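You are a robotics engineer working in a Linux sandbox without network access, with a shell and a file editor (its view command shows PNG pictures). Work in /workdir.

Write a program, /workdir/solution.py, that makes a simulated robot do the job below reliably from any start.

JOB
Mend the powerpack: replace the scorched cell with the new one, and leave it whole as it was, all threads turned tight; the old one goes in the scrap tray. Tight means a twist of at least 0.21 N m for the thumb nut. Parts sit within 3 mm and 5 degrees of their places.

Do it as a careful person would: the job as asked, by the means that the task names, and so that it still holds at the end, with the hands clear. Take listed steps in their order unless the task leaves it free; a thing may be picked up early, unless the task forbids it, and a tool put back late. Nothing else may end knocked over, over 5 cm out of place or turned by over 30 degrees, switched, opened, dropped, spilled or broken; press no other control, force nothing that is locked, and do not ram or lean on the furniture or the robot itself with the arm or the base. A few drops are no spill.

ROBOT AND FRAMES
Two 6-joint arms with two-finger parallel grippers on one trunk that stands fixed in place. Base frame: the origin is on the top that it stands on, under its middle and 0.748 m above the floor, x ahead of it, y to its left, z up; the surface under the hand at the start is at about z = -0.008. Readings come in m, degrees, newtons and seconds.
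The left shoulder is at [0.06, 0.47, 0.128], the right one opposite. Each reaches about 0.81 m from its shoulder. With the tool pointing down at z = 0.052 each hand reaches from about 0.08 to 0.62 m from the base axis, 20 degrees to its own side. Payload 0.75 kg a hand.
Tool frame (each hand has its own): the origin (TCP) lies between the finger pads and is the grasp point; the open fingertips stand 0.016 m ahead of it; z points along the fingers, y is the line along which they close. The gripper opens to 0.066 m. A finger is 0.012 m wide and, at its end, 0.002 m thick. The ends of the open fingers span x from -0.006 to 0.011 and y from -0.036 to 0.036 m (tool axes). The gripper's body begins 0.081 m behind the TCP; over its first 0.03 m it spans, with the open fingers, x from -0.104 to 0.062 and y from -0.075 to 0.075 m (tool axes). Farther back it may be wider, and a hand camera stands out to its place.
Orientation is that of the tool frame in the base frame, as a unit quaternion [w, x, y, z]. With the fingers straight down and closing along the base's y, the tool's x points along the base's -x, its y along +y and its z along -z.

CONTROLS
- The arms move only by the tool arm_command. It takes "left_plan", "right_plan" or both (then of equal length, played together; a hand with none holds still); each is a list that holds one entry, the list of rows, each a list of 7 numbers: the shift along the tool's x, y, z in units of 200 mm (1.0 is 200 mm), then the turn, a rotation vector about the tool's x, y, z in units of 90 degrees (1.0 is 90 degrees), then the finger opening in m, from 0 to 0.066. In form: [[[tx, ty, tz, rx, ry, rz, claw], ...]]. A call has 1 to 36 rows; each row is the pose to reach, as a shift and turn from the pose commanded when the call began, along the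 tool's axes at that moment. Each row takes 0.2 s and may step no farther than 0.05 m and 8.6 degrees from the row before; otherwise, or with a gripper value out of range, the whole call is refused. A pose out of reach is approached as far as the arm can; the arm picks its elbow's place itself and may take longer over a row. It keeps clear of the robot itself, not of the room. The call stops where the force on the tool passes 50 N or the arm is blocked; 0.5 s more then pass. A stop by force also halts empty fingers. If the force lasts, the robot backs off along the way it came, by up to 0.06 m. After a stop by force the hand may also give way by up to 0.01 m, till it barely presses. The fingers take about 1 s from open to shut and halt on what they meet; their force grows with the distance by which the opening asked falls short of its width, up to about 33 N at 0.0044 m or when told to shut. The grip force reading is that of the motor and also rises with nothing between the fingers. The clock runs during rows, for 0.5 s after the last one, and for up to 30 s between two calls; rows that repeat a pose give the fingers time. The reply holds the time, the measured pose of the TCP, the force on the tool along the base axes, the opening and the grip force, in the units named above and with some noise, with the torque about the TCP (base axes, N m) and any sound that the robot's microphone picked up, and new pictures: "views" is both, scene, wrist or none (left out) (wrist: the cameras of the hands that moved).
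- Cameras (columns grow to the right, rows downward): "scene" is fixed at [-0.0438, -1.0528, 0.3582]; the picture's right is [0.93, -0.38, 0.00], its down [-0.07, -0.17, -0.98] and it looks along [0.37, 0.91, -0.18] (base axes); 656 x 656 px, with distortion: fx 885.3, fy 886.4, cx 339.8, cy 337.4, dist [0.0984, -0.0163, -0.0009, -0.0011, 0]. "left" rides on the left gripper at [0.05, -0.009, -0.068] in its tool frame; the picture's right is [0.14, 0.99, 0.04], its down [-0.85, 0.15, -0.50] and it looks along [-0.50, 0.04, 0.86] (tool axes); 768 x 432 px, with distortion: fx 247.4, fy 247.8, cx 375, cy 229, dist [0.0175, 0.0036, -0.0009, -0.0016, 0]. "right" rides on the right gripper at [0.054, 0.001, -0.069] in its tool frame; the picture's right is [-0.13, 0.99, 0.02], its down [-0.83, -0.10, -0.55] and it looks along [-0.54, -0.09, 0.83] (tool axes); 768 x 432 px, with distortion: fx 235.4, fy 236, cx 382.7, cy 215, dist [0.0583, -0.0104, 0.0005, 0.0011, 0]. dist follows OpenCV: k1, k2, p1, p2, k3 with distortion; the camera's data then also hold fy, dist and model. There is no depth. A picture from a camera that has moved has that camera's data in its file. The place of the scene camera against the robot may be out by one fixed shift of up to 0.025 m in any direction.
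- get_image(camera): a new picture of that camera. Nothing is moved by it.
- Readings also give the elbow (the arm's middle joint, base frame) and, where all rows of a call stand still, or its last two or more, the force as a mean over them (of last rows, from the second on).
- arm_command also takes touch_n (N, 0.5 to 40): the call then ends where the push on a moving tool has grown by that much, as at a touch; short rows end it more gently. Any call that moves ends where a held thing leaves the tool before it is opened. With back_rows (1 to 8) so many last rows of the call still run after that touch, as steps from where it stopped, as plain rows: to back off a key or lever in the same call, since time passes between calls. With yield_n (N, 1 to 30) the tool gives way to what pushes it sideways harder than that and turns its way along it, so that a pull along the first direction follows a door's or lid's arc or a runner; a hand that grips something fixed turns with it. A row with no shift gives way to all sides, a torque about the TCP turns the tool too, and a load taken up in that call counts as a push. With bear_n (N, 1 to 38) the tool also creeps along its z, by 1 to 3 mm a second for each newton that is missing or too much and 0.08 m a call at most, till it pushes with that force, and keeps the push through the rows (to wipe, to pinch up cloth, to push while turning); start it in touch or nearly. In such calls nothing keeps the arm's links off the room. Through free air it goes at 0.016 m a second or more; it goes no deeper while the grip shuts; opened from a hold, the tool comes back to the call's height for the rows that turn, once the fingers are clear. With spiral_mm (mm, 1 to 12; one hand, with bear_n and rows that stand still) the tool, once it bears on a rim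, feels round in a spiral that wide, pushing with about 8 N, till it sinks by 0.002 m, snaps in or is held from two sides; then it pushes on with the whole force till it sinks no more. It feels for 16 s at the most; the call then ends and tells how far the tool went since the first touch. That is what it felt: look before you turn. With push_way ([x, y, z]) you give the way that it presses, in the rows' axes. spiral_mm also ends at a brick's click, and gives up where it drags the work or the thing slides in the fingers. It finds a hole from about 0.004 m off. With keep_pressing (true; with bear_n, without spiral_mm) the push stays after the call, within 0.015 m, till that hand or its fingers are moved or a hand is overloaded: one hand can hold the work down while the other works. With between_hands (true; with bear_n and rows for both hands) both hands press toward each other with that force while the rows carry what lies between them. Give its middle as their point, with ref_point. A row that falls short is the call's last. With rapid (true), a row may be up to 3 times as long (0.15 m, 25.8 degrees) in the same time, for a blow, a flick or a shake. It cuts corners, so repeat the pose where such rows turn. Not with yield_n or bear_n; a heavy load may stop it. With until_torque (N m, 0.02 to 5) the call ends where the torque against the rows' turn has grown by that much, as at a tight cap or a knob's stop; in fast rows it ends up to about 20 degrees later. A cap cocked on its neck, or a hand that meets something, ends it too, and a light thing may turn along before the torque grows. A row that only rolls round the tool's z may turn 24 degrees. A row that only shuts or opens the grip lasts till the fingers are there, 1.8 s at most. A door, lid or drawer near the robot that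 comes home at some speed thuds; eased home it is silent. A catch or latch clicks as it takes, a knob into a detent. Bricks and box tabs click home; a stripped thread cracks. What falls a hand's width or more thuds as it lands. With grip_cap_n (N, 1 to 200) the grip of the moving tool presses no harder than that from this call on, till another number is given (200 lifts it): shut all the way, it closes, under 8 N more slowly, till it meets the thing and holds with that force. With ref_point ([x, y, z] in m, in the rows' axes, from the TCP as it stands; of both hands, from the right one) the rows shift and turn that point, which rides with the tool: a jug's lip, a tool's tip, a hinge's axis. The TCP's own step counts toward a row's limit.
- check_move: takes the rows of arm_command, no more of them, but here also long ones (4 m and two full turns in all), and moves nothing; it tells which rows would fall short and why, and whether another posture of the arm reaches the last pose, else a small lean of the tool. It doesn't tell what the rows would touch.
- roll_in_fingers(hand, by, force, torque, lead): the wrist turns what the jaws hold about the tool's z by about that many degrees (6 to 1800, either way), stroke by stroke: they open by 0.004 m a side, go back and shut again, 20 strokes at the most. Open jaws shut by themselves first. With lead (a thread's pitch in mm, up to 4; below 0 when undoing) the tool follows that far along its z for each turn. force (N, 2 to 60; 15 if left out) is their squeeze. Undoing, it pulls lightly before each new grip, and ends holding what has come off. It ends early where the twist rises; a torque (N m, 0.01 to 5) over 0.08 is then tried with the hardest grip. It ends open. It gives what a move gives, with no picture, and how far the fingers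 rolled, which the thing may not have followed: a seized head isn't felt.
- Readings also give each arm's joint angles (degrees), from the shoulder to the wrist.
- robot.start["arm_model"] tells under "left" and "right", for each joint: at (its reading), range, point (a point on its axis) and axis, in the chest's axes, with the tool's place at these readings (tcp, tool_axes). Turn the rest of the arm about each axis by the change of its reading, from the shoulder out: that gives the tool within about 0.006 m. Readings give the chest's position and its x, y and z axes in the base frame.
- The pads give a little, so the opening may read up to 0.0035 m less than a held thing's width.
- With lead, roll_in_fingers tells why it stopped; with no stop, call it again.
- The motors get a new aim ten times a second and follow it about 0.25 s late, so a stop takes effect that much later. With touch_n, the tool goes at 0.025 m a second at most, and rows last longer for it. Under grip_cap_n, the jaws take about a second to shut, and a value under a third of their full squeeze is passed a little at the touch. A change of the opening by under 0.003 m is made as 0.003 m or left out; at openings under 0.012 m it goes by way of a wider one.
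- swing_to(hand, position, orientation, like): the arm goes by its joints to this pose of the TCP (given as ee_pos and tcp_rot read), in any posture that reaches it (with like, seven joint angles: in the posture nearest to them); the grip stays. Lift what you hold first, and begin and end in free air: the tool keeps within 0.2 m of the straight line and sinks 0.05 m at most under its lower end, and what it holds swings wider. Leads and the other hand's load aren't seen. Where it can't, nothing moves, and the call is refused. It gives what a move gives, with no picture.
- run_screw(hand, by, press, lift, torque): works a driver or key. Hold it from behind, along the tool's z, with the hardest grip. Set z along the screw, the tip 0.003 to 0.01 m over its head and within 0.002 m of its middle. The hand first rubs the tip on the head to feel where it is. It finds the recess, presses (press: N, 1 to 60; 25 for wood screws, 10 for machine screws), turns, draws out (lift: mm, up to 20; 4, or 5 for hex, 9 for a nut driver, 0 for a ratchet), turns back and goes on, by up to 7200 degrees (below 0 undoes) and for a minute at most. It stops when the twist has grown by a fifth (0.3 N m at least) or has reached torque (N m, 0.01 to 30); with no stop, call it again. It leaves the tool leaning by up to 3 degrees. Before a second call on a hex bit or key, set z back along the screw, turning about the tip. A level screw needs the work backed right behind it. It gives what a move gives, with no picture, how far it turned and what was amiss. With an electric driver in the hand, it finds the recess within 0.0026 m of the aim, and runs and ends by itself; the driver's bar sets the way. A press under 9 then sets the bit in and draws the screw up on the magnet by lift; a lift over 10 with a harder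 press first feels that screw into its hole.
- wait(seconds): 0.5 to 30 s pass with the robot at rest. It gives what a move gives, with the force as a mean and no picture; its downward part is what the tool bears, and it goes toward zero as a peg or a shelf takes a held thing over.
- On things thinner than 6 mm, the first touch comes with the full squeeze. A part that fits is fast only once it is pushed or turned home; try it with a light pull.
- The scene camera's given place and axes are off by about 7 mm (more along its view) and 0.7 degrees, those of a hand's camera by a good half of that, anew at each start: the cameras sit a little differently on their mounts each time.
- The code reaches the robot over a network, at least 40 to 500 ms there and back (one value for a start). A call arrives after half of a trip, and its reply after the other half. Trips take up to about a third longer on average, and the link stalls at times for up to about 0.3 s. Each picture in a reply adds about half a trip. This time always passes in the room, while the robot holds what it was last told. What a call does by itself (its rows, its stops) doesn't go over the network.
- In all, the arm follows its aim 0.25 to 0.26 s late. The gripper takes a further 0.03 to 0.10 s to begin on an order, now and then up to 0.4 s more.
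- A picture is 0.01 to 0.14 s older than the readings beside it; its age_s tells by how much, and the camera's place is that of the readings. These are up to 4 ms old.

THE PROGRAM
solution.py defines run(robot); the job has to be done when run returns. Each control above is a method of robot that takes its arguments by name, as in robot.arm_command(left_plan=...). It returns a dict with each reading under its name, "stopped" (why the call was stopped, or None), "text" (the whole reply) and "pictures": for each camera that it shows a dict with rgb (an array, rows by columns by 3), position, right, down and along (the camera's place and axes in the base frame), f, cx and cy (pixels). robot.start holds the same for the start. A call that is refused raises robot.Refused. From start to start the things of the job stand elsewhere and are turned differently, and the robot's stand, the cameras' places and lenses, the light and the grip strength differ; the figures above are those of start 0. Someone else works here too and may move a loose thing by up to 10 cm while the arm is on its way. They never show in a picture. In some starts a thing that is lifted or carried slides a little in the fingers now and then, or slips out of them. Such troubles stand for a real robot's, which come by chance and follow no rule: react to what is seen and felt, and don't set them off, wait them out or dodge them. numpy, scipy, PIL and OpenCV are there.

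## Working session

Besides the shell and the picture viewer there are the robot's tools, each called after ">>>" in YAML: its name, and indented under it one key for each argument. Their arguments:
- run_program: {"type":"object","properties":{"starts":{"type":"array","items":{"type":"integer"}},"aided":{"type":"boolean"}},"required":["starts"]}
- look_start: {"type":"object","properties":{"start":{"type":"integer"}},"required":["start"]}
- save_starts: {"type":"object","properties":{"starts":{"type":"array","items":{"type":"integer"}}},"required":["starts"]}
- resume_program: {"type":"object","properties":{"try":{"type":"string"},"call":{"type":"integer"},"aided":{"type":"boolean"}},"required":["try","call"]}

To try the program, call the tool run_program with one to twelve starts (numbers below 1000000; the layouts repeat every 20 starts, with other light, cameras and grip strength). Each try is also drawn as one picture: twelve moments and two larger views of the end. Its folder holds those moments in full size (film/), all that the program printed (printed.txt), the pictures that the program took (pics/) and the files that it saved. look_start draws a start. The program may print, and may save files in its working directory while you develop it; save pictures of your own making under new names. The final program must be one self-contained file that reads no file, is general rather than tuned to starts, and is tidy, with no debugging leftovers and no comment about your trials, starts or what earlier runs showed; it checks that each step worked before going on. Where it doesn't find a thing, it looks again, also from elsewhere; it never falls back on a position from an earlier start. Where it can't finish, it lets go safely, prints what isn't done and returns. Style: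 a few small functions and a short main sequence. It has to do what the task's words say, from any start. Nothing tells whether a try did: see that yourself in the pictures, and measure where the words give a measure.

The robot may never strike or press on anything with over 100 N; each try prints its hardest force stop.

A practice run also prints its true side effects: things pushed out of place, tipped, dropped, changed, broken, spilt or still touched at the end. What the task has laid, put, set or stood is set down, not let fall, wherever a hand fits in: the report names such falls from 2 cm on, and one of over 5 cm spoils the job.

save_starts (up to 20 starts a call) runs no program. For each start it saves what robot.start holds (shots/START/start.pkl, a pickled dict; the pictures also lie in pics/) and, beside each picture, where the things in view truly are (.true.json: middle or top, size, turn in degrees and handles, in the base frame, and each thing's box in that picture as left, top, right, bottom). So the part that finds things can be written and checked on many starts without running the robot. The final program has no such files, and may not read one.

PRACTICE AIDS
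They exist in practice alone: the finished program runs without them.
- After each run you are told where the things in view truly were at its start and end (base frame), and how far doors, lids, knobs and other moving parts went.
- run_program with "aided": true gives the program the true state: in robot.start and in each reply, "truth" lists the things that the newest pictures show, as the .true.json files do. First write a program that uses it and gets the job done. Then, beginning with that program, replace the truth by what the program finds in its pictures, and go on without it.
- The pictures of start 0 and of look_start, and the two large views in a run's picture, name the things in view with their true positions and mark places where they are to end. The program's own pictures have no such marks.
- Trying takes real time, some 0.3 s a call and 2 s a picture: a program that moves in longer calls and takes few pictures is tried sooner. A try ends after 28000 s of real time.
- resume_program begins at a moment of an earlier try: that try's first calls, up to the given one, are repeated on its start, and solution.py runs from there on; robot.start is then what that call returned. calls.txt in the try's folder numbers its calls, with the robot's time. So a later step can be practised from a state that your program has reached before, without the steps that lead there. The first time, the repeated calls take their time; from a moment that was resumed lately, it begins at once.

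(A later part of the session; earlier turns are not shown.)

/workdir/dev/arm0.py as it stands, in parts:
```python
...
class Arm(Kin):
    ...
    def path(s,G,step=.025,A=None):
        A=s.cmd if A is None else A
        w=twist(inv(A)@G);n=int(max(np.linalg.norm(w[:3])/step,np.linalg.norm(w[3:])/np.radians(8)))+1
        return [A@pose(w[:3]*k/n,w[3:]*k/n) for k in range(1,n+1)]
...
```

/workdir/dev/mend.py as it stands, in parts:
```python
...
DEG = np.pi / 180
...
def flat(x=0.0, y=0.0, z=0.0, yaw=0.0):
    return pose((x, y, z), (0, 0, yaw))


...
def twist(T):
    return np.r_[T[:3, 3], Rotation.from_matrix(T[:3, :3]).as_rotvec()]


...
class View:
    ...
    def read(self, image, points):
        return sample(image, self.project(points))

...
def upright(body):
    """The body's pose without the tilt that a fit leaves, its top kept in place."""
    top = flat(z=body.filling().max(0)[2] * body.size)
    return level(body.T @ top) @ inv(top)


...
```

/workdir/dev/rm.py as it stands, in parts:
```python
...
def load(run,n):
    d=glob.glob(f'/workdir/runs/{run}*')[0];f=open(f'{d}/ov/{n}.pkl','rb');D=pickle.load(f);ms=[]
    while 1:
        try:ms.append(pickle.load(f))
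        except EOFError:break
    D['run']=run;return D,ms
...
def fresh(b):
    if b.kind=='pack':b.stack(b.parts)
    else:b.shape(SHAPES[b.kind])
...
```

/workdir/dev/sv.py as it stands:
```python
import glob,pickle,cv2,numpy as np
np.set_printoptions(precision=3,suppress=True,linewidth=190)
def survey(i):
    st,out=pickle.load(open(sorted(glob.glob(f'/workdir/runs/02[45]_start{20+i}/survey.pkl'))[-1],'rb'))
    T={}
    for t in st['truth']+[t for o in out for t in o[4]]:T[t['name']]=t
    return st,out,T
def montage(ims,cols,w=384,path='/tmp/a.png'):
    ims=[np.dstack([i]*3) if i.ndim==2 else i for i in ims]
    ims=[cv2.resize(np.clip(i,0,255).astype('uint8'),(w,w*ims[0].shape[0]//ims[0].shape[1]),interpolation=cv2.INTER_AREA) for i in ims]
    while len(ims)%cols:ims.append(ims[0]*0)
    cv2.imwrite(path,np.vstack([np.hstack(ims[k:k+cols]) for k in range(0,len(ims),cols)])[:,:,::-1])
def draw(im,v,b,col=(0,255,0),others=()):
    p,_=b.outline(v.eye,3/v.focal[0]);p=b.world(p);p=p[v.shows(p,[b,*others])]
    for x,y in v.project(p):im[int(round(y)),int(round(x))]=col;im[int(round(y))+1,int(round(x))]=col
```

```bash
cd /workdir/dev; cat > t_pk2.py <<'E'
from rm import *
import re
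R={}
for run in sys.argv[1:]:
  for d in sorted(glob.glob(f'/workdir/runs/{run}*')):
    T=open(d+'/log.txt').read();r=os.path.basename(d)
    for S in T.split('=== STEP')[1:]:
        h=S.split('\n')[0]
        if 'put_on' not in h or 'nut' in h or '> enter' not in S:continue
        A,B=S.split('> enter')[-2:]
        P=load(r,int(re.findall(r'p(\d+)\]\s+match pack',A)[-1]))[1][0][0];fresh(P);P=upright(P);o=[]
        for n in re.findall(r'p(\d+)\]\s+match',B):
            b=load(r,int(n))[1][0][0];g=twist(inv(P)@b.T@flat(z=.096*(b.kind=='hood')));o.append(f'({g[0]*1e3:.1f} {g[1]*1e3:.1f} {g[5]/DEG:.1f})')
        R.setdefault(h.split()[2],[]).append(r[9:]+''.join(o))
for k,v in R.items():print(k,*v,sep='\n ')
E
python t_pk2.py 055; sed -n '/^\[368/,/^\[376/p' ../runs/055_start66/log.txt | cut -c1-120
```

```text
bar
 63(0.1 0.3 0.1)
 66(-0.5 0.3 0.0)
 68(0.7 0.6 0.1)
 72(0.1 0.1 -0.0)
 77(0.2 -0.1 0.2)
pad
 63(-0.3 -0.0 0.0)
 66(-0.8 -0.5 -0.0)
 68(1.1 0.0 -0.0)
 72(-1.1 -0.6 -0.1)
 77(0.4 0.4 0.0)
board
 63(-0.7 -0.0 -0.1)(-0.8 1.8 0.1)(1.8 -0.5 -0.5)(1.9 0.8 0.1)
 66(-0.6 -0.6 0.0)
 68(-1.4 0.5 -0.2)(2.9 -0.4 -0.1)(-1.3 1.1 0.2)(1.9 1.1 -0.2)(0.3 -1.8 0.0)
 72(-0.2 -0.0 -0.1)
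 77(0.3 0.1 0.4)(0.1 1.2 -0.4)
hood
 63(-0.5 -0.2 0.1)
 66(-0.9 0.8 -0.1)(2.2 -1.6 -0.3)(-1.1 -0.8 -0.3)
 68(-0.6 -0.2 0.0)
 72(-0.7 -0.3 -0.1)
 77(0.2 0.2 0.0)
handle
 63(-0.3 -0.4 0.1)(1.8 -0.3 -0.1)
 66(0.2 0.5 -0.2)(-1.8 -0.8 0.4)(1.5 -0.7 0.4)
 68(1.0 0.3 -0.0)
 72(-0.4 0.5 -0.1)(-2.6 0.6 -0.1)(1.9 -0.8 -0.1)
 77(0.1 -0.5 0.2)(3.1 0.1 -0.1)
[368 p97]    match board 0.71 c0.71 d [-41.9 -44.3   3.7 178.   -0.9  -0.3] err[ 1.1  2.1 -7.8] tilt0 mytilt178
[375 p100]    match board 0.63 c0.66 d [  -0.1    0.7    3.6 -177.6    0.     0.4] err[1.  1.5 2.1] tilt0 mytilt0
[377 p101]   match board 0.78 c0.80 d [-0.7 -0.  -0.3 -0.1  0.  -0.1] err[0.3 1.5 2.8] tilt0 
[377 p101]  > grasp  left board [ 3.   0.  13.5 -0. ] t1007
[379 p102]   match board 0.79 c0.75 d [ 0.3 -0.1 -0.5  0.   0.1  0. ] err[0.6 1.3 2.3] tilt0 
[382 p102]   settle [ 0.2 -0.1 -0.   0.1 -0.1 -0.3]
[386 p102]   dip [ 0.4 -1.   1.4 -0.  -0.4 -0.2] lag0.86
[387 p102]   set_claw gap 0.039
[387 p102]  > lift  left t1028
[389 p103]    match board 0.82 c0.30 d [-0.  -0.1 -0.4 -0.1 -0.2  0.1] err[0.4 1.9 1.2] tilt8 
[389 p103]   check_load x3.7 z9.9 pitch-0.4
[391 p104]   match board 0.83 c0.30 d [-0.  -0.1  0.1 -0.1  0.   0.2] err[1.5 1.9 2.4] tilt1 
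[391 p104]  check_load x3.7 z9.8 pitch-0.4
[391 p104]  > enter left pack [187.9  99.5 130.7   0.    0.  -43.3] .. t1035
[392 p104]   settle [-0.4  0.1  0.   0.3 -0.  -0.1]
[393 p104]   dip [ -0.8   0.  -10.5   1.4   0.5   0.1] lag-0.33
[394 p105]    match board 0.85 c0.30 d [-0.  -0.1  0.  -0.1  0.   0.1] err[2.1 1.3 2.7] tilt2 
[394 p105]   check_load x3.7 z9.8 pitch-0.4
[395 p105]  slide [-0.9 -0.2  0.4  0.   0.1  0. ] lag-0.29
[395 p105]  > set_down left [187.9  99.5  93.9   0.    0.  -43.3] 0.005 t1041
[396 p105]   dip [-0.6 -0.5 -1.   1.   0.4  0. ] lag1.21
[397 p105]  === STEP 14 put_on hood t1045 cpu120
[397 p105]  > locate  left pack t1045
[399 p106]   match pack 0.84 c0.80 d [-0.6 -0.9 -0.6 -0.4 -0.1 -0. ] err[2.1 2.6 2.2] tilt0 
[399 p106]  > locate  left hood t1048
[401 p107]   match hood 0.97 c1.00 d [-0.7  0.7 -0.6  0.   0.1 -0.1] err[-0.4  4.6  2.5] tilt0 
[401 p107]  > grasp  left hood [ 3.   0.  84.5 -0. ] t1053
[403 p108]   match hood 0.97 c1.00 d [ 0.1 -0.4 -0.1 -0.   0.1 -0. ] err[-0.1  4.2  2.3] tilt0 
[404 p108]   settle [-0.1 -0.  -0.  -0.  -0.   0.1]
[406 p108]   dip [ 0.7  0.4  0.5  0.1 -0.4 -0. ] lag-0.06
[407 p108]   set_claw gap 0.0555
[407 p108]  > lift  left t1065
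[409 p109]    match hood 0.94 c1.00 d [ 0.1  0.   0.3  0.1 -0.2 -0.1] err[-1.7  4.6  1.6] tilt6 
[409 p109]   check_load x4.4 z8.6 pitch-0.3
[411 p110]   match hood 0.95 c1.00 d [ 0.1  0.  -0.   0.1 -0.  -0.1] err[1.3 2.6 3.3] tilt1 
[411 p110]  check_load x4.4 z8.6 pitch-0.2
[415 p110]  settle [-0.  -0.3 -0.   0.1 -0.  -0.1]
[416 p110]  slide [-0.1 -0.2 -1.3  0.4  0.2 -0.1] lag-0.45
[416 p110]  > enter left pack [187.3 100.   33.5   0.    0.  -43.3] .. t1088
[417 p110]   settle [-0.1  0.2 -0.   0.4  0.2 -0.1]
[418 p110]   dip [-0.1  1.2  0.5 -0.1 -0.1 -0.1] lag1.50
[419 p111]    match hood 0.87 c0.71 d [ 0.1  0.   0.   0.1 -0.  -0.1] err[1.3 2.1 2.6] tilt0 
[419 p111]   check_load x4.3 z8.6 pitch-0.2
[423 p111]   settle [ 0.2  0.2 -0.   0.4 -0.1  0. ]
[424 p111]   dip [-0.1 -1.   0.5  0.2 -0.  -0. ] lag0.95
[425 p112]    match hood 0.85 c0.67 d [ 0.1  0.   0.   0.1 -0.3 -0.1] err[1.  2.3 2.5] tilt0 
[425 p112]   check_load x4.7 z8.6 pitch0.2
[429 p112]   settle [-0.3  0.3 -0.   0.5  0.3  0.2]
[430 p112]   dip [ 0.5 -0.1 -9.4  1.6  0.6  0.1] lag-0.38
[431 p113]    match hood 0.83 c0.48 d [ 0.1  0.  -0.   0.  -0.  -0.1] err[0.5 2.5 3. ] tilt2 
[431 p113]   check_load x4.7 z8.6 pitch0.2
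[432 p113]  slide [-1.4 -0.9 -1.2  0.4  0.2 -0.1] lag-2.04
[432 p113]  > set_down left [187.3 100.    9.8   0.    0.  -43.3] 0.005 t1118
[433 p113]   dip [-1.2  0.   0.2  0.9  0.5 -0.1] lag1.59
[434 p113]  === STEP 15 put_on handle t1122 cpu124
[434 p113]  > locate  left pack t1122
[436 p114]   match pack 0.95 c1.00 d [ 0.5 -0.4 -0.4  0.   0.1 -0.1] err[2.4 2.3 2.7] tilt0 
[436 p114]  > locate  left handle t1125
[438 p115]   match handle 0.64 c0.87 d [-0.7  0.5 -0.9  0.1  0.   0.1] err[-0.5  4.8  2.3] tilt0 
[438 p115]  > grasp  left handle [ 3.   0.  31.2 -0. ] t1132
[440 p116]   match handle 0.74 c0.83 d [ 0.8 -0.4 -0.4  0.1  0.5 -0.1] err[0.5 4.4 1. ] tilt0 
[441 p116]   settle [-0.2  0.1 -0.  -0.   0.1  0.2]
[443 p116]   dip [ 0.1 -0.   0.5  0.  -0.1  0.1] lag0.01
[444 p116]   set_claw gap 0.023
[444 p116]  > lift  left t1144
[446 p117]    match handle 0.78 c0.87 d [ 0.  -0.   0.2  0.   0.3 -0. ] err[0.8 4.  2.2] tilt7 
[446 p117]   check_load x3.0 z8.4 pitch-0.4
[448 p118]   match handle 0.75 c0.91 d [ 0.1 -0.   0.   0.2 -0.  -0.1] err[2.6 0.4 1.8] tilt0 
[448 p118]  check_load x2.9 z8.4 pitch-0.4
[448 p118]  > enter left pack [187.5  99.3 130.3   0.    0.  -43.4] .. t1154
[449 p118]   settle [ 0.2  0.2 -0.   0.3  0.1 -0.1]
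[450 p118]   dip [ 0.5  0.3 -0.2 -0.1 -0.  -0.2] lag1.25
[451 p119]    match handle 0.78 c0.97 d [ 0.1 -0.  -0.1  0.1  0.3 -0. ] err[3.1 0.5 1.6] tilt0 
[451 p119]   check_load x2.7 z8.4 pitch-0.7
[452 p119]   settle [-0.1 -0.   0.   0.2  0.   0.1]
[453 p119]   dip [-0.6 -0.4 -0.4 -0.   0.   0.1] lag1.04
[454 p120]    match handle 0.81 c0.97 d [ 0.  -0.  -0.1  0.1  0.2 -0. ] err[ 2.7 -0.1  1.5] tilt0 
[454 p120]   check_load x2.6 z8.5 pitch-0.9
[460 p120]   settle [-0.1  0.5 -0.   0.5 -0.3  0.1]
[461 p120]   dip [-0.4 -0.  -7.9  1.3  0.3 -0. ] lag-0.14
[462 p121]    match handle 0.80 c0.93 d [ 0.  -0.   0.   0.1  0.  -0. ] err[3.2 0.3 2.2] tilt1 
[462 p121]   check_load x2.6 z8.5 pitch-0.9
[463 p121]  slide [ 0.8 -1.2 -2.6  0.5  0.1  0.1] lag-2.39
[463 p121]  > set_down left [187.5  99.3 109.7   0.    0.  -43.4] 0.005 t1182
[464 p121]   dip [ 1.2 -1.5 -0.5  0.9  0.3  0.1] lag1.36
[465 p121]  === STEP 16 put_on nut t1186 cpu127
[465 p121]  > locate  left pack t1186
[467 p122]   match pack 0.78 c0.85 d [-0.5  0.4  0.1  0.2  0.2  0.1] err[2.4 2.6 2.9] tilt0 
[467 p122]  > locate  left nut t1188
[469 p123]   match nut 0.88 c1.00 d [ 0.1  0.1  0.  -0.  -0.1 -1.3] err[-1.6  4.2  3.3] tilt0 
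[469 p123]  > grasp  left nut [ 1.   0.  18.6 -0. ] t1195
[471 p124]   match nut 0.93 c1.00 d [-0.1 -0.2 -0.3 -0.   0.   0.2] err[-1.7  4.   2.9] tilt0 
[472 p124]   settle [-0.  -0.3 -0.  -0.  -0.2 -0.1]
[475 p124]   dip [ 0.1  0.4  0.2  0.2 -0.2  0.1] lag0.15
[476 p124]   set_claw gap 0.026
[476 p124]  > lift  left t1208
[478 p125]    match nut 0.81 c0.19 d [ 0.5 -0.  -0.1 -0.1  0.1 -0. ] err[-2.4  4.4  3.5] tilt7 
[478 p125]   check_load x0.8 z8.4 pitch-0.4
[480 p126]   match nut 0.65 c1.00 d [-0.1 -0.1  0.1 -0.  -0.3  0. ] err[0.7 0.4 3.3] tilt0 
[480 p126]  check_load x0.9 z8.2 pitch-0.1
[480 p126]  match pack 0.77 c0.61 d [ 0.1  0.2 -0.1  0.1 -0.   0. ] err[2.6 2.3 3.2] tilt0 
[480 p126]  match stud 0.64 c0.00 d [ 0.5 -0.5 -0.   0.   0.   0. ]  
[480 p126]  > enter left pack [123.  159.3 130.7   0.    0.   64.5] .. t1217
[482 p126]   settle [-0.5 -0.2  0.   0.  -0.2 -0.2]
[483 p126]   dip [-0.4 -0.2 -5.5  1.   0.1 -0.2] lag0.36
[484 p127]    match nut 0.72 c1.00 d [-0.1 -0.  -0.  -0.1  0.7  0. ] err[ 0.6 -0.   3.1] tilt0 
[484 p127]   check_load x0.9 z8.3 pitch-0.8
[485 p127]  stroke -315 tq 0.08 free 1591 [122.1 159.3 142.9 125.1] gap 0.026 lag[ 0.2 -0.3]
[486 p127]  > locate  left pack t1230
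[489 p128]   match pack 0.69 c0.57 d [-0.5  1.2 -0.5  0.2  0.1  0. ] err[2.9 2.5 2.5] tilt0 
[489 p128]  > grasp  left nut [ 1.   0.  18.6 -0. ] t1240
[491 p129]   match nut 0.84 c1.00 d [-0.6  0.4  7.2 -0.1 -0.1 15. ] err[0.6 0.6 3.8] tilt0 
[494 p129]   settle [ 0.1  0.2 -0.  -0.1 -0.2 -0.1]
[496 p129]   dip [ 0.1 -0.4 -0.4 -0.2  0.  -0.1] lag-0.29
[497 p129]   set_claw gap 0.026
[498 p129]  stroke -1591 tq 0.1 free 1277 [121.4 160.6 137.6 125.7] gap 0.026 lag[-0.8 -0.6]
[500 p129]  stroke -1277 tq 0.06 free 962 [122.  160.5 137.5 125.6] gap 0.026 lag[-0.8 -0.4]
[502 p129]  stroke -962 tq 0.03 free 647 [123.  160.5 137.5 126. ] gap 0.026 lag[-1.  -0.6]
[504 p129]  stroke -647 tq 0.05 free 332 [123.  160.4 137.4 125.8] gap 0.026 lag[-0.8 -0.5]
[506 p129]  stroke -332 tq 0.03 free 17 [123.1 160.3 137.3 126. ] gap 0.026 lag[-1.  -0.7]
[508 p129]  stroke -18 tq 0.07 free -1 [122.1 160.5 137.2  62.5] gap 0.026 lag[-1.1 -0.4]
[509 p129]  stroke -18 tq 0.03 free -19 [121.6 160.5 137.2  44.8] gap 0.026 lag[-1.1 -0.7]
[510 p129]  stroke -18 tq 0.06 free -37 [121.5 160.5 137.5  26.7] gap 0.026 lag[-1.1 -0.7]
[511 p129]  stroke -18 tq 0.03 free -55 [121.3 160.6 137.5   8.9] gap 0.026 lag[-1.  -0.8]
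[512 p129]  stroke -18 tq 0.06 free -73 [121.1 160.6 137.5  -9.7] gap 0.026 lag[-1.  -0.4]
[513 p129]  stroke -18 tq 0.1 free -91 [121.  160.6 137.4 -27.5] gap 0.026 lag[-0.9 -0.6]
[514 p129]  stroke -18 tq 0.08 free -109 [121.1 160.7 137.4 -45.5] gap 0.026 lag[-1.  -0.5]
[515 p129]  stroke -18 tq 0.05 free -127 [121.3 160.7 137.4 -63.4] gap 0.026 lag[-1.  -0.6]
[516 p129]  stroke -18 tq 0.08 free -145 [121.5 160.8 137.4 -81.1] gap 0.026 lag[-1.  -0.9]
[517 p129]  stroke -18 tq 0.09 free -163 [121.6 160.8 137.4 -99.2] gap 0.026 lag[-1.  -0.7]
[518 p129]  stroke -18 tq 0.02 free -181 [ 121.9  160.9  137.3 -117.5] gap 0.026 lag[-1.  -0.4]
[519 p129]  stroke -18 tq 0.01 free -199 [ 122.2  161.1  137.  -135.3] gap 0.026 lag[-1.1 -0.6]
[520 p129]  stroke -18 tq 0.04 free -217 [ 122.8  161.1  137.1 -153.6] gap 0.026 lag[-1.2 -0.2]
[521 p129]  stroke -18 tq 0.11 free -235 [ 123.2  161.2  137.1 -171.4] gap 0.026 lag[-1.2 -0.3]
[522 p129]  stroke -18 tq 0.1 free -253 [123.3 161.2 137.1 170.6] gap 0.026 lag[-1.2 -0.3]
[523 p129]  stroke -18 tq 0.04 free -271 [123.3 161.3 137.1 152.6] gap 0.026 lag[-1.2 -0.3]
[524 p129]  stroke -18 tq 0.07 free -289 [123.3 161.2 137.1 134.6] gap 0.026 lag[-1.1 -0.3]
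[525 p129]  stroke -18 tq 0.04 free -298 [123.2 161.1 137.1 125.9] gap 0.026 lag[-1.2 -0.6]
[527 p129]  stroke -18 tq 0.07 free -316 [121.7 160.3 137.4  62.6] gap 0.026 lag[-1.  -0.5]
[528 p129]  stroke -18 tq 0.09 free -334 [121.4 160.2 137.6  44.6] gap 0.026 lag[-1.  -0.5]
[529 p129]  stroke -18 tq 0.09 free -352 [121.  160.4 137.6  26.7] gap 0.026 lag[-0.9 -0.6]
[530 p129]  stroke -18 tq 0.1 free -370 [121.  160.5 137.6   8.6] gap 0.026 lag[-0.9 -0.5]
[531 p129]  stroke -18 tq 0.06 free -388 [120.7 160.4 137.5  -9.4] gap 0.026 lag[-0.9 -0.5]
[532 p129]  stroke -18 tq 0.07 free -406 [120.7 160.5 137.5 -27.8] gap 0.026 lag[-1.  -0.1]
[533 p129]  stroke -18 tq 0.09 free -424 [120.8 160.5 137.5 -45.4] gap 0.026 lag[-0.9 -0.5]
[534 p129]  stroke -18 tq 0.09 free -442 [121.5 160.8 137.5 -63.5] gap 0.026 lag[-0.9 -0.4]
[535 p129]  stroke -18 tq 0.06 free -460 [121.9 160.9 137.5 -81.3] gap 0.026 lag[-0.9 -0.7]
[536 p129]  stroke -18 tq 0.0 free -478 [122.5 161.  137.4 -99.7] gap 0.026 lag[-0.9 -0.3]
[537 p129]  stroke -18 tq 0.04 free -496 [ 123.2  161.   137.4 -117.5] gap 0.026 lag[-1.  -0.2]
[538 p129]  stroke -18 tq 0.03 free -514 [ 123.3  161.1  137.3 -135.6] gap 0.026 lag[-1.  -0.2]
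[539 p129]  stroke -18 tq 0.01 free -532 [ 123.5  161.3  137.  -153.4] gap 0.026 lag[-1.  -0.3]
[540 p129]  stroke -18 tq 0.08 free -550 [ 123.5  161.3  137.  -171.3] gap 0.026 lag[-1.3 -0.4]
[541 p129]  stroke -18 tq 0.04 free -568 [123.7 161.3 136.9 170.7] gap 0.026 lag[-1.3 -0.4]
[542 p129]  stroke -18 tq 0.07 free -586 [123.7 161.3 137.  152.7] gap 0.026 lag[-1.2 -0.5]
[543 p129]  stroke -18 tq 0.0 free -604 [123.6 161.2 136.9 134.7] gap 0.026 lag[-1.2 -0.5]
[544 p129]  stroke -18 tq 0.08 free -613 [123.5 161.2 136.9 125.7] gap 0.026 lag[-1.2 -0.4]
[546 p129]  stroke -18 tq 0.08 free -631 [121.8 160.7 137.3  62.9] gap 0.026 lag[-1.1 -0.8]
[547 p129]  stroke -18 tq 0.11 free -649 [121.8 161.  137.3  45.1] gap 0.026 lag[-1.  -0.9]
[548 p129]  stroke -18 tq 0.38 free -667 [121.7 161.1 137.3  27.7] gap 0.026 lag[-1.1 -1.6]
[550 p129]  stroke -6 tq 0.42 free -673 [121.8 161.4 137.2  21.8] gap 0.026 lag[-0.8 -1.5]
[551 p129]  === STEP 17 put_on nut t1366 cpu132
[551 p129]  > locate  left pack t1366
[553 p130]   match pack 0.69 c0.57 d [ 4.7 -1.2 -0.1 -0.  -0.3 -0.2] err[2.3 1.4 2.6] tilt0 
[553 p130]  > locate  left nut t1371
[555 p131]   match nut 0.87 c1.00 d [-0.1  0.4 -0.2 -0.  -0.  -1.8] err[-1.8  4.6  3.1] tilt0 
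[555 p131]  > grasp  left nut [ 1.   0.  18.6 -0. ] t1379
[557 p132]   match nut 0.88 c1.00 d [ 0.1 -0.1  0.  -0.  -0.   0.3] err[-1.6  4.6  3.1] tilt0 
[558 p132]   settle [ 0.4  0.4 -0.   0.1  0.1 -0. ]
[560 p132]   dip [ 0.1  0.4  0.4  0.2 -0.2  0.1] lag0.03
[561 p132]   set_claw gap 0.026
[561 p132]  > lift  left t1391
[563 p133]    match nut 0.83 c1.00 d [-0.1 -0.  -0.5  0.1 -0.1 -0. ] err[-1.7  4.3  3.8] tilt6 
[563 p133]   check_load x1.3 z8.8 pitch-0.1
[565 p134]   match nut 0.69 c1.00 d [-0.1 -0.  -0.   0.   0.3  0. ] err[1.9 2.3 2.9] tilt0 
[565 p134]  check_load x1.4 z8.8 pitch-0.4
[565 p134]  match pack 0.72 c0.41 d [-0.4 -0.2 -0.5  0.  -0.1  0.2] err[1.5 1.9 2.4] tilt0 
[565 p134]  match stud 0.62 c0.00 d [ 0.6 -0.2 -0.  -0.  -0.  -0. ]  
[565 p134]  > enter left pack [254.2  34.7 130.7   0.    0.   77.1] .. t1401
[567 p134]   settle [-0.6  0.2  0.   0.1 -0.2 -0. ]
[568 p134]   dip [-0.3  0.  -5.7  0.5  0.1 -0. ] lag0.46
[569 p135]    match nut 0.72 c1.00 d [-0.1 -0.  -0.  -0.1  0.7  0. ] err[1.9 2.7 2.9] tilt0 
[569 p135]   check_load x1.4 z8.8 pitch-1.1
[570 p135]  stroke -315 tq 0.06 free 1591 [253.6  35.  143.2 138. ] gap 0.026 lag[-0.  -0.6]
[571 p135]  > locate  left pack t1414
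[574 p136]   match pack 0.72 c0.68 d [ 1.3  1.5 -0.4  0.   0.3 -0.9] err[2.9 1.4 2.3] tilt0 
[574 p136]  > grasp  left nut [ 1.   0.  18.6 -0. ] t1423
[576 p137]   match nut 0.86 c1.00 d [ 0.8  1.6  6.8 -0.2 -0.  15.2] err[2.3 2.5 3.5] tilt0 
[577 p137]   settle [ 0.3  0.2  0.  -0.2 -0.1 -0.2]
[580 p137]   dip [ 0.3  0.5 -2.1  0.1 -0.1  0. ] lag-0.42
[581 p137]   set_claw gap 0.026
[582 p137]  stroke -1591 tq 0.07 free 1276 [253.6  36.3 135.7 138. ] gap 0.026 lag[-1.4 -0.3]
[584 p137]  stroke -1276 tq 0.07 free 961 [254.6  35.2 136.3 138. ] gap 0.026 lag[-0.8 -0.3]
[586 p137]  stroke -961 tq 0.09 free 646 [254.5  35.4 135.9 138. ] gap 0.026 lag[-1.3 -0.3]
[588 p137]  stroke -646 tq 0.09 free 331 [254.1  34.9 136.  138.1] gap 0.026 lag[-1.3 -0.4]
[590 p137]  stroke -331 tq 0.07 free 16 [254.2  35.8 135.2 138.2] gap 0.026 lag[-1.7 -0.5]
[592 p137]  stroke -18 tq 0.1 free -2 [254.9  36.2 135.1  75.4] gap 0.026 lag[-2.1 -0.6]
[593 p137]  stroke -18 tq 0.06 free -20 [255.2  36.  135.1  57.2] gap 0.026 lag[-2.1 -0.4]
[594 p137]  stroke -18 tq 0.01 free -38 [255.2  35.9 135.2  39.2] gap 0.026 lag[-2.1 -0.5]
[595 p137]  stroke -18 tq 0.03 free -56 [255.4  35.9 135.2  21.3] gap 0.026 lag[-2.1 -0.5]
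[596 p137]  stroke -18 tq 0.06 free -74 [255.6  35.9 135.4   3.2] gap 0.026 lag[-2.1 -0.4]
[597 p137]  stroke -18 tq 0.06 free -92 [255.6  35.9 135.4 -14.6] gap 0.026 lag[-2.  -0.6]
[598 p137]  stroke -18 tq 0.05 free -110 [255.6  35.8 135.4 -32.9] gap 0.026 lag[-2.  -0.2]
[599 p137]  stroke -18 tq 0.08 free -128 [255.5  35.9 135.3 -50.8] gap 0.026 lag[-2.  -0.4]
[600 p137]  stroke -18 tq 0.06 free -146 [255.5  35.9 135.4 -68.7] gap 0.026 lag[-2.  -0.4]
[601 p137]  stroke -18 tq 0.06 free -164 [255.2  35.9 135.3 -86.6] gap 0.026 lag[-2.  -0.6]
[602 p137]  stroke -18 tq 0.07 free -182 [ 255.    35.8  135.1 -104.8] gap 0.026 lag[-2.2 -0.5]
[603 p137]  stroke -18 tq 0.07 free -200 [ 254.8   35.8  135.1 -123. ] gap 0.026 lag[-2.1 -0.3]
[604 p137]  stroke -18 tq 0.08 free -218 [ 254.6   35.9  135.1 -141.1] gap 0.026 lag[-2.1 -0.2]
[605 p137]  stroke -18 tq 0.03 free -236 [ 254.3   36.   135.2 -158.7] gap 0.026 lag[-2.1 -0.6]
[606 p137]  stroke -18 tq 0.06 free -254 [ 253.9   35.9  135.2 -177. ] gap 0.026 lag[-2.1 -0.3]
[607 p137]  stroke -18 tq 0.06 free -272 [253.9  35.9 135.1 165.1] gap 0.026 lag[-2.1 -0.3]
[608 p137]  stroke -18 tq 0.09 free -290 [254.   36.  135.2 147.2] gap 0.026 lag[-2.1 -0.4]
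[609 p137]  stroke -18 tq 0.06 free -299 [254.2  36.2 135.1 138.3] gap 0.026 lag[-2.1 -0.6]
[611 p137]  stroke -18 tq 0.05 free -317 [254.8  36.4 135.   75.2] gap 0.026 lag[-2.1 -0.4]
[612 p137]  stroke -18 tq 0.09 free -335 [255.1  36.3 135.1  57.3] gap 0.026 lag[-2.1 -0.6]
[613 p137]  stroke -18 tq 0.04 free -353 [255.3  36.3 135.1  39.2] gap 0.026 lag[-2.1 -0.3]
[614 p137]  stroke -18 tq 0.09 free -371 [255.5  36.2 135.2  21.3] gap 0.026 lag[-2.1 -0.5]
[615 p137]  stroke -18 tq 0.09 free -389 [255.5  36.2 135.2   3.6] gap 0.026 lag[-2.1 -0.7]
[616 p137]  stroke -18 tq 0.06 free -407 [255.5  36.1 135.2 -14.8] gap 0.026 lag[-2.1 -0.3]
[617 p137]  stroke -18 tq 0.1 free -425 [255.6  36.2 135.2 -32.7] gap 0.026 lag[-2.1 -0.6]
[618 p137]  stroke -18 tq 0.04 free -443 [255.6  36.3 135.2 -51. ] gap 0.026 lag[-2.1 -0.3]
[619 p137]  stroke -18 tq 0.05 free -461 [255.5  36.2 135.2 -68.8] gap 0.026 lag[-2.1 -0.4]
[620 p137]  stroke -18 tq 0.06 free -479 [255.3  36.2 135.2 -86.5] gap 0.026 lag[-2.1 -0.7]
[621 p137]  stroke -18 tq 0.05 free -497 [ 255.    36.2  135.2 -105. ] gap 0.026 lag[-2.1 -0.3]
[622 p137]  stroke -18 tq 0.08 free -515 [ 254.7   36.1  135.2 -122.7] gap 0.026 lag[-2.1 -0.6]
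[623 p137]  stroke -18 tq 0.05 free -533 [ 254.6   36.   134.9 -140.9] gap 0.026 lag[-2.1 -0.5]
[624 p137]  stroke -18 tq 0.07 free -551 [ 254.4   36.   134.9 -158.9] gap 0.026 lag[-2.1 -0.5]
[625 p137]  stroke -18 tq 0.08 free -569 [ 254.3   36.1  134.9 -176.9] gap 0.026 lag[-2.1 -0.5]
[626 p137]  stroke -18 tq 0.07 free -587 [254.   36.3 134.9 165.3] gap 0.026 lag[-2.1 -0.6]
[627 p137]  stroke -18 tq 0.06 free -605 [254.1  36.3 135.  147. ] gap 0.026 lag[-2.1 -0.3]
[628 p137]  stroke -18 tq 0.06 free -614 [254.1  36.4 135.  138.1] gap 0.026 lag[-2.1 -0.3]
[630 p137]  stroke -18 tq 0.08 free -632 [254.5  35.8 135.4  75. ] gap 0.026 lag[-2.  -0.3]
[631 p137]  stroke -18 tq 0.07 free -650 [254.6  35.8 135.4  57.4] gap 0.026 lag[-2.1 -0.7]
[632 p137]  stroke -18 tq 0.29 free -668 [254.7  35.8 135.3  40.3] gap 0.026 lag[-2.1 -1.6]
[634 p137]  stroke -6 tq 0.41 free -674 [254.7  35.8 135.3  34.1] gap 0.026 lag[-1.2 -1.3]
[635 p137]  === STEP 18 put_pack_back t1545 cpu137
[635 p137]  > locate  left pack t1545
[637 p138]   match pack 0.62 c0.63 d [ 1.5  1.7 -0.6 -0.   0.2  0.3] err[10.7 -6.9  2.2] tilt0 
[637 p138]  > grasp  left pack [ 3.   0.  98.6 -0. ] t1550
[639 p139]   match pack 0.59 c0.57 d [ 0.8 -0.3 -0.1 -0.  -0.1 -0.1] err[11.2 -7.8  2.5] tilt0 
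[642 p139]   settle [-0.2  0.3 -0.  -0.1 -0.   0.1]
[644 p139]   dip [-0.5 -0.3 -1.  -0.1  0.   0.1] lag-0.25
[645 p139]   set_claw gap 0.0555
[646 p139]  haul [-0.8 -1.2  0.3 -0.1 -0.1 -1.3] lag-2.90
[647 p139]  > locate  left pack t1572
[649 p140]   match pack 0.72 c0.65 d [ -13.2   -0.    -0.5   -0.7   -0.1 -180. ] err[2.  1.9 1.8] tilt0 
[649 p140]  > grasp  left pack [ 3.   0.  98.6 -0. ] t1575
[651 p141]   match pack 0.71 c0.52 d [ 0.2 -0.3 -0.2 -0.   0.2 -0.1] err[2.8 1.2 2.2] tilt0 
[652 p141]   settle [-0.3  0.1  0.  -0.2  0.   0.1]
[654 p141]   dip [ 0.3  0.4 -0.1 -0.1  0.1  0. ] lag-0.14
[655 p141]   set_claw gap 0.0555
[656 p141]  haul [ 0.1 -0.9 -0.4  0.1 -0.1 -0.1] lag-1.15
[657 p141]  > locate  left pack t1592
[659 p142]   match pack 0.73 c0.63 d [-2.3  0.5 -0.1 -0.   0.4  0.1] err[2.4 1.5 2.4] tilt0 
[659 p142]  === STEP 19 clear_hands t1595 cpu145
[660 p142]  END t1602 cpu145
```

```bash
cd /workdir; ls; wc -l src/*.py; cat solution.py | head -30; ls runs | tail -8
```

```text
dev
pics
runs
shots
snap
solution.py
src
start0
  102 src/10_geometry.py
  216 src/20_shapes.py
  202 src/30_vision.py
  243 src/40_arm.py
   66 src/45_calib.py
  210 src/50_bench.py
  126 src/55_survey.py
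  301 src/60_skills.py
  115 src/70_job.py
 1581 total
import sys; sys.path[:0]=['/workdir/snap/04195939','/workdir/dev']
import tracing
def run(robot): tracing.run(robot,skip=[])
052_start65
053_start65
054_start60
055_start63
055_start66
055_start68
055_start72
055_start77
```

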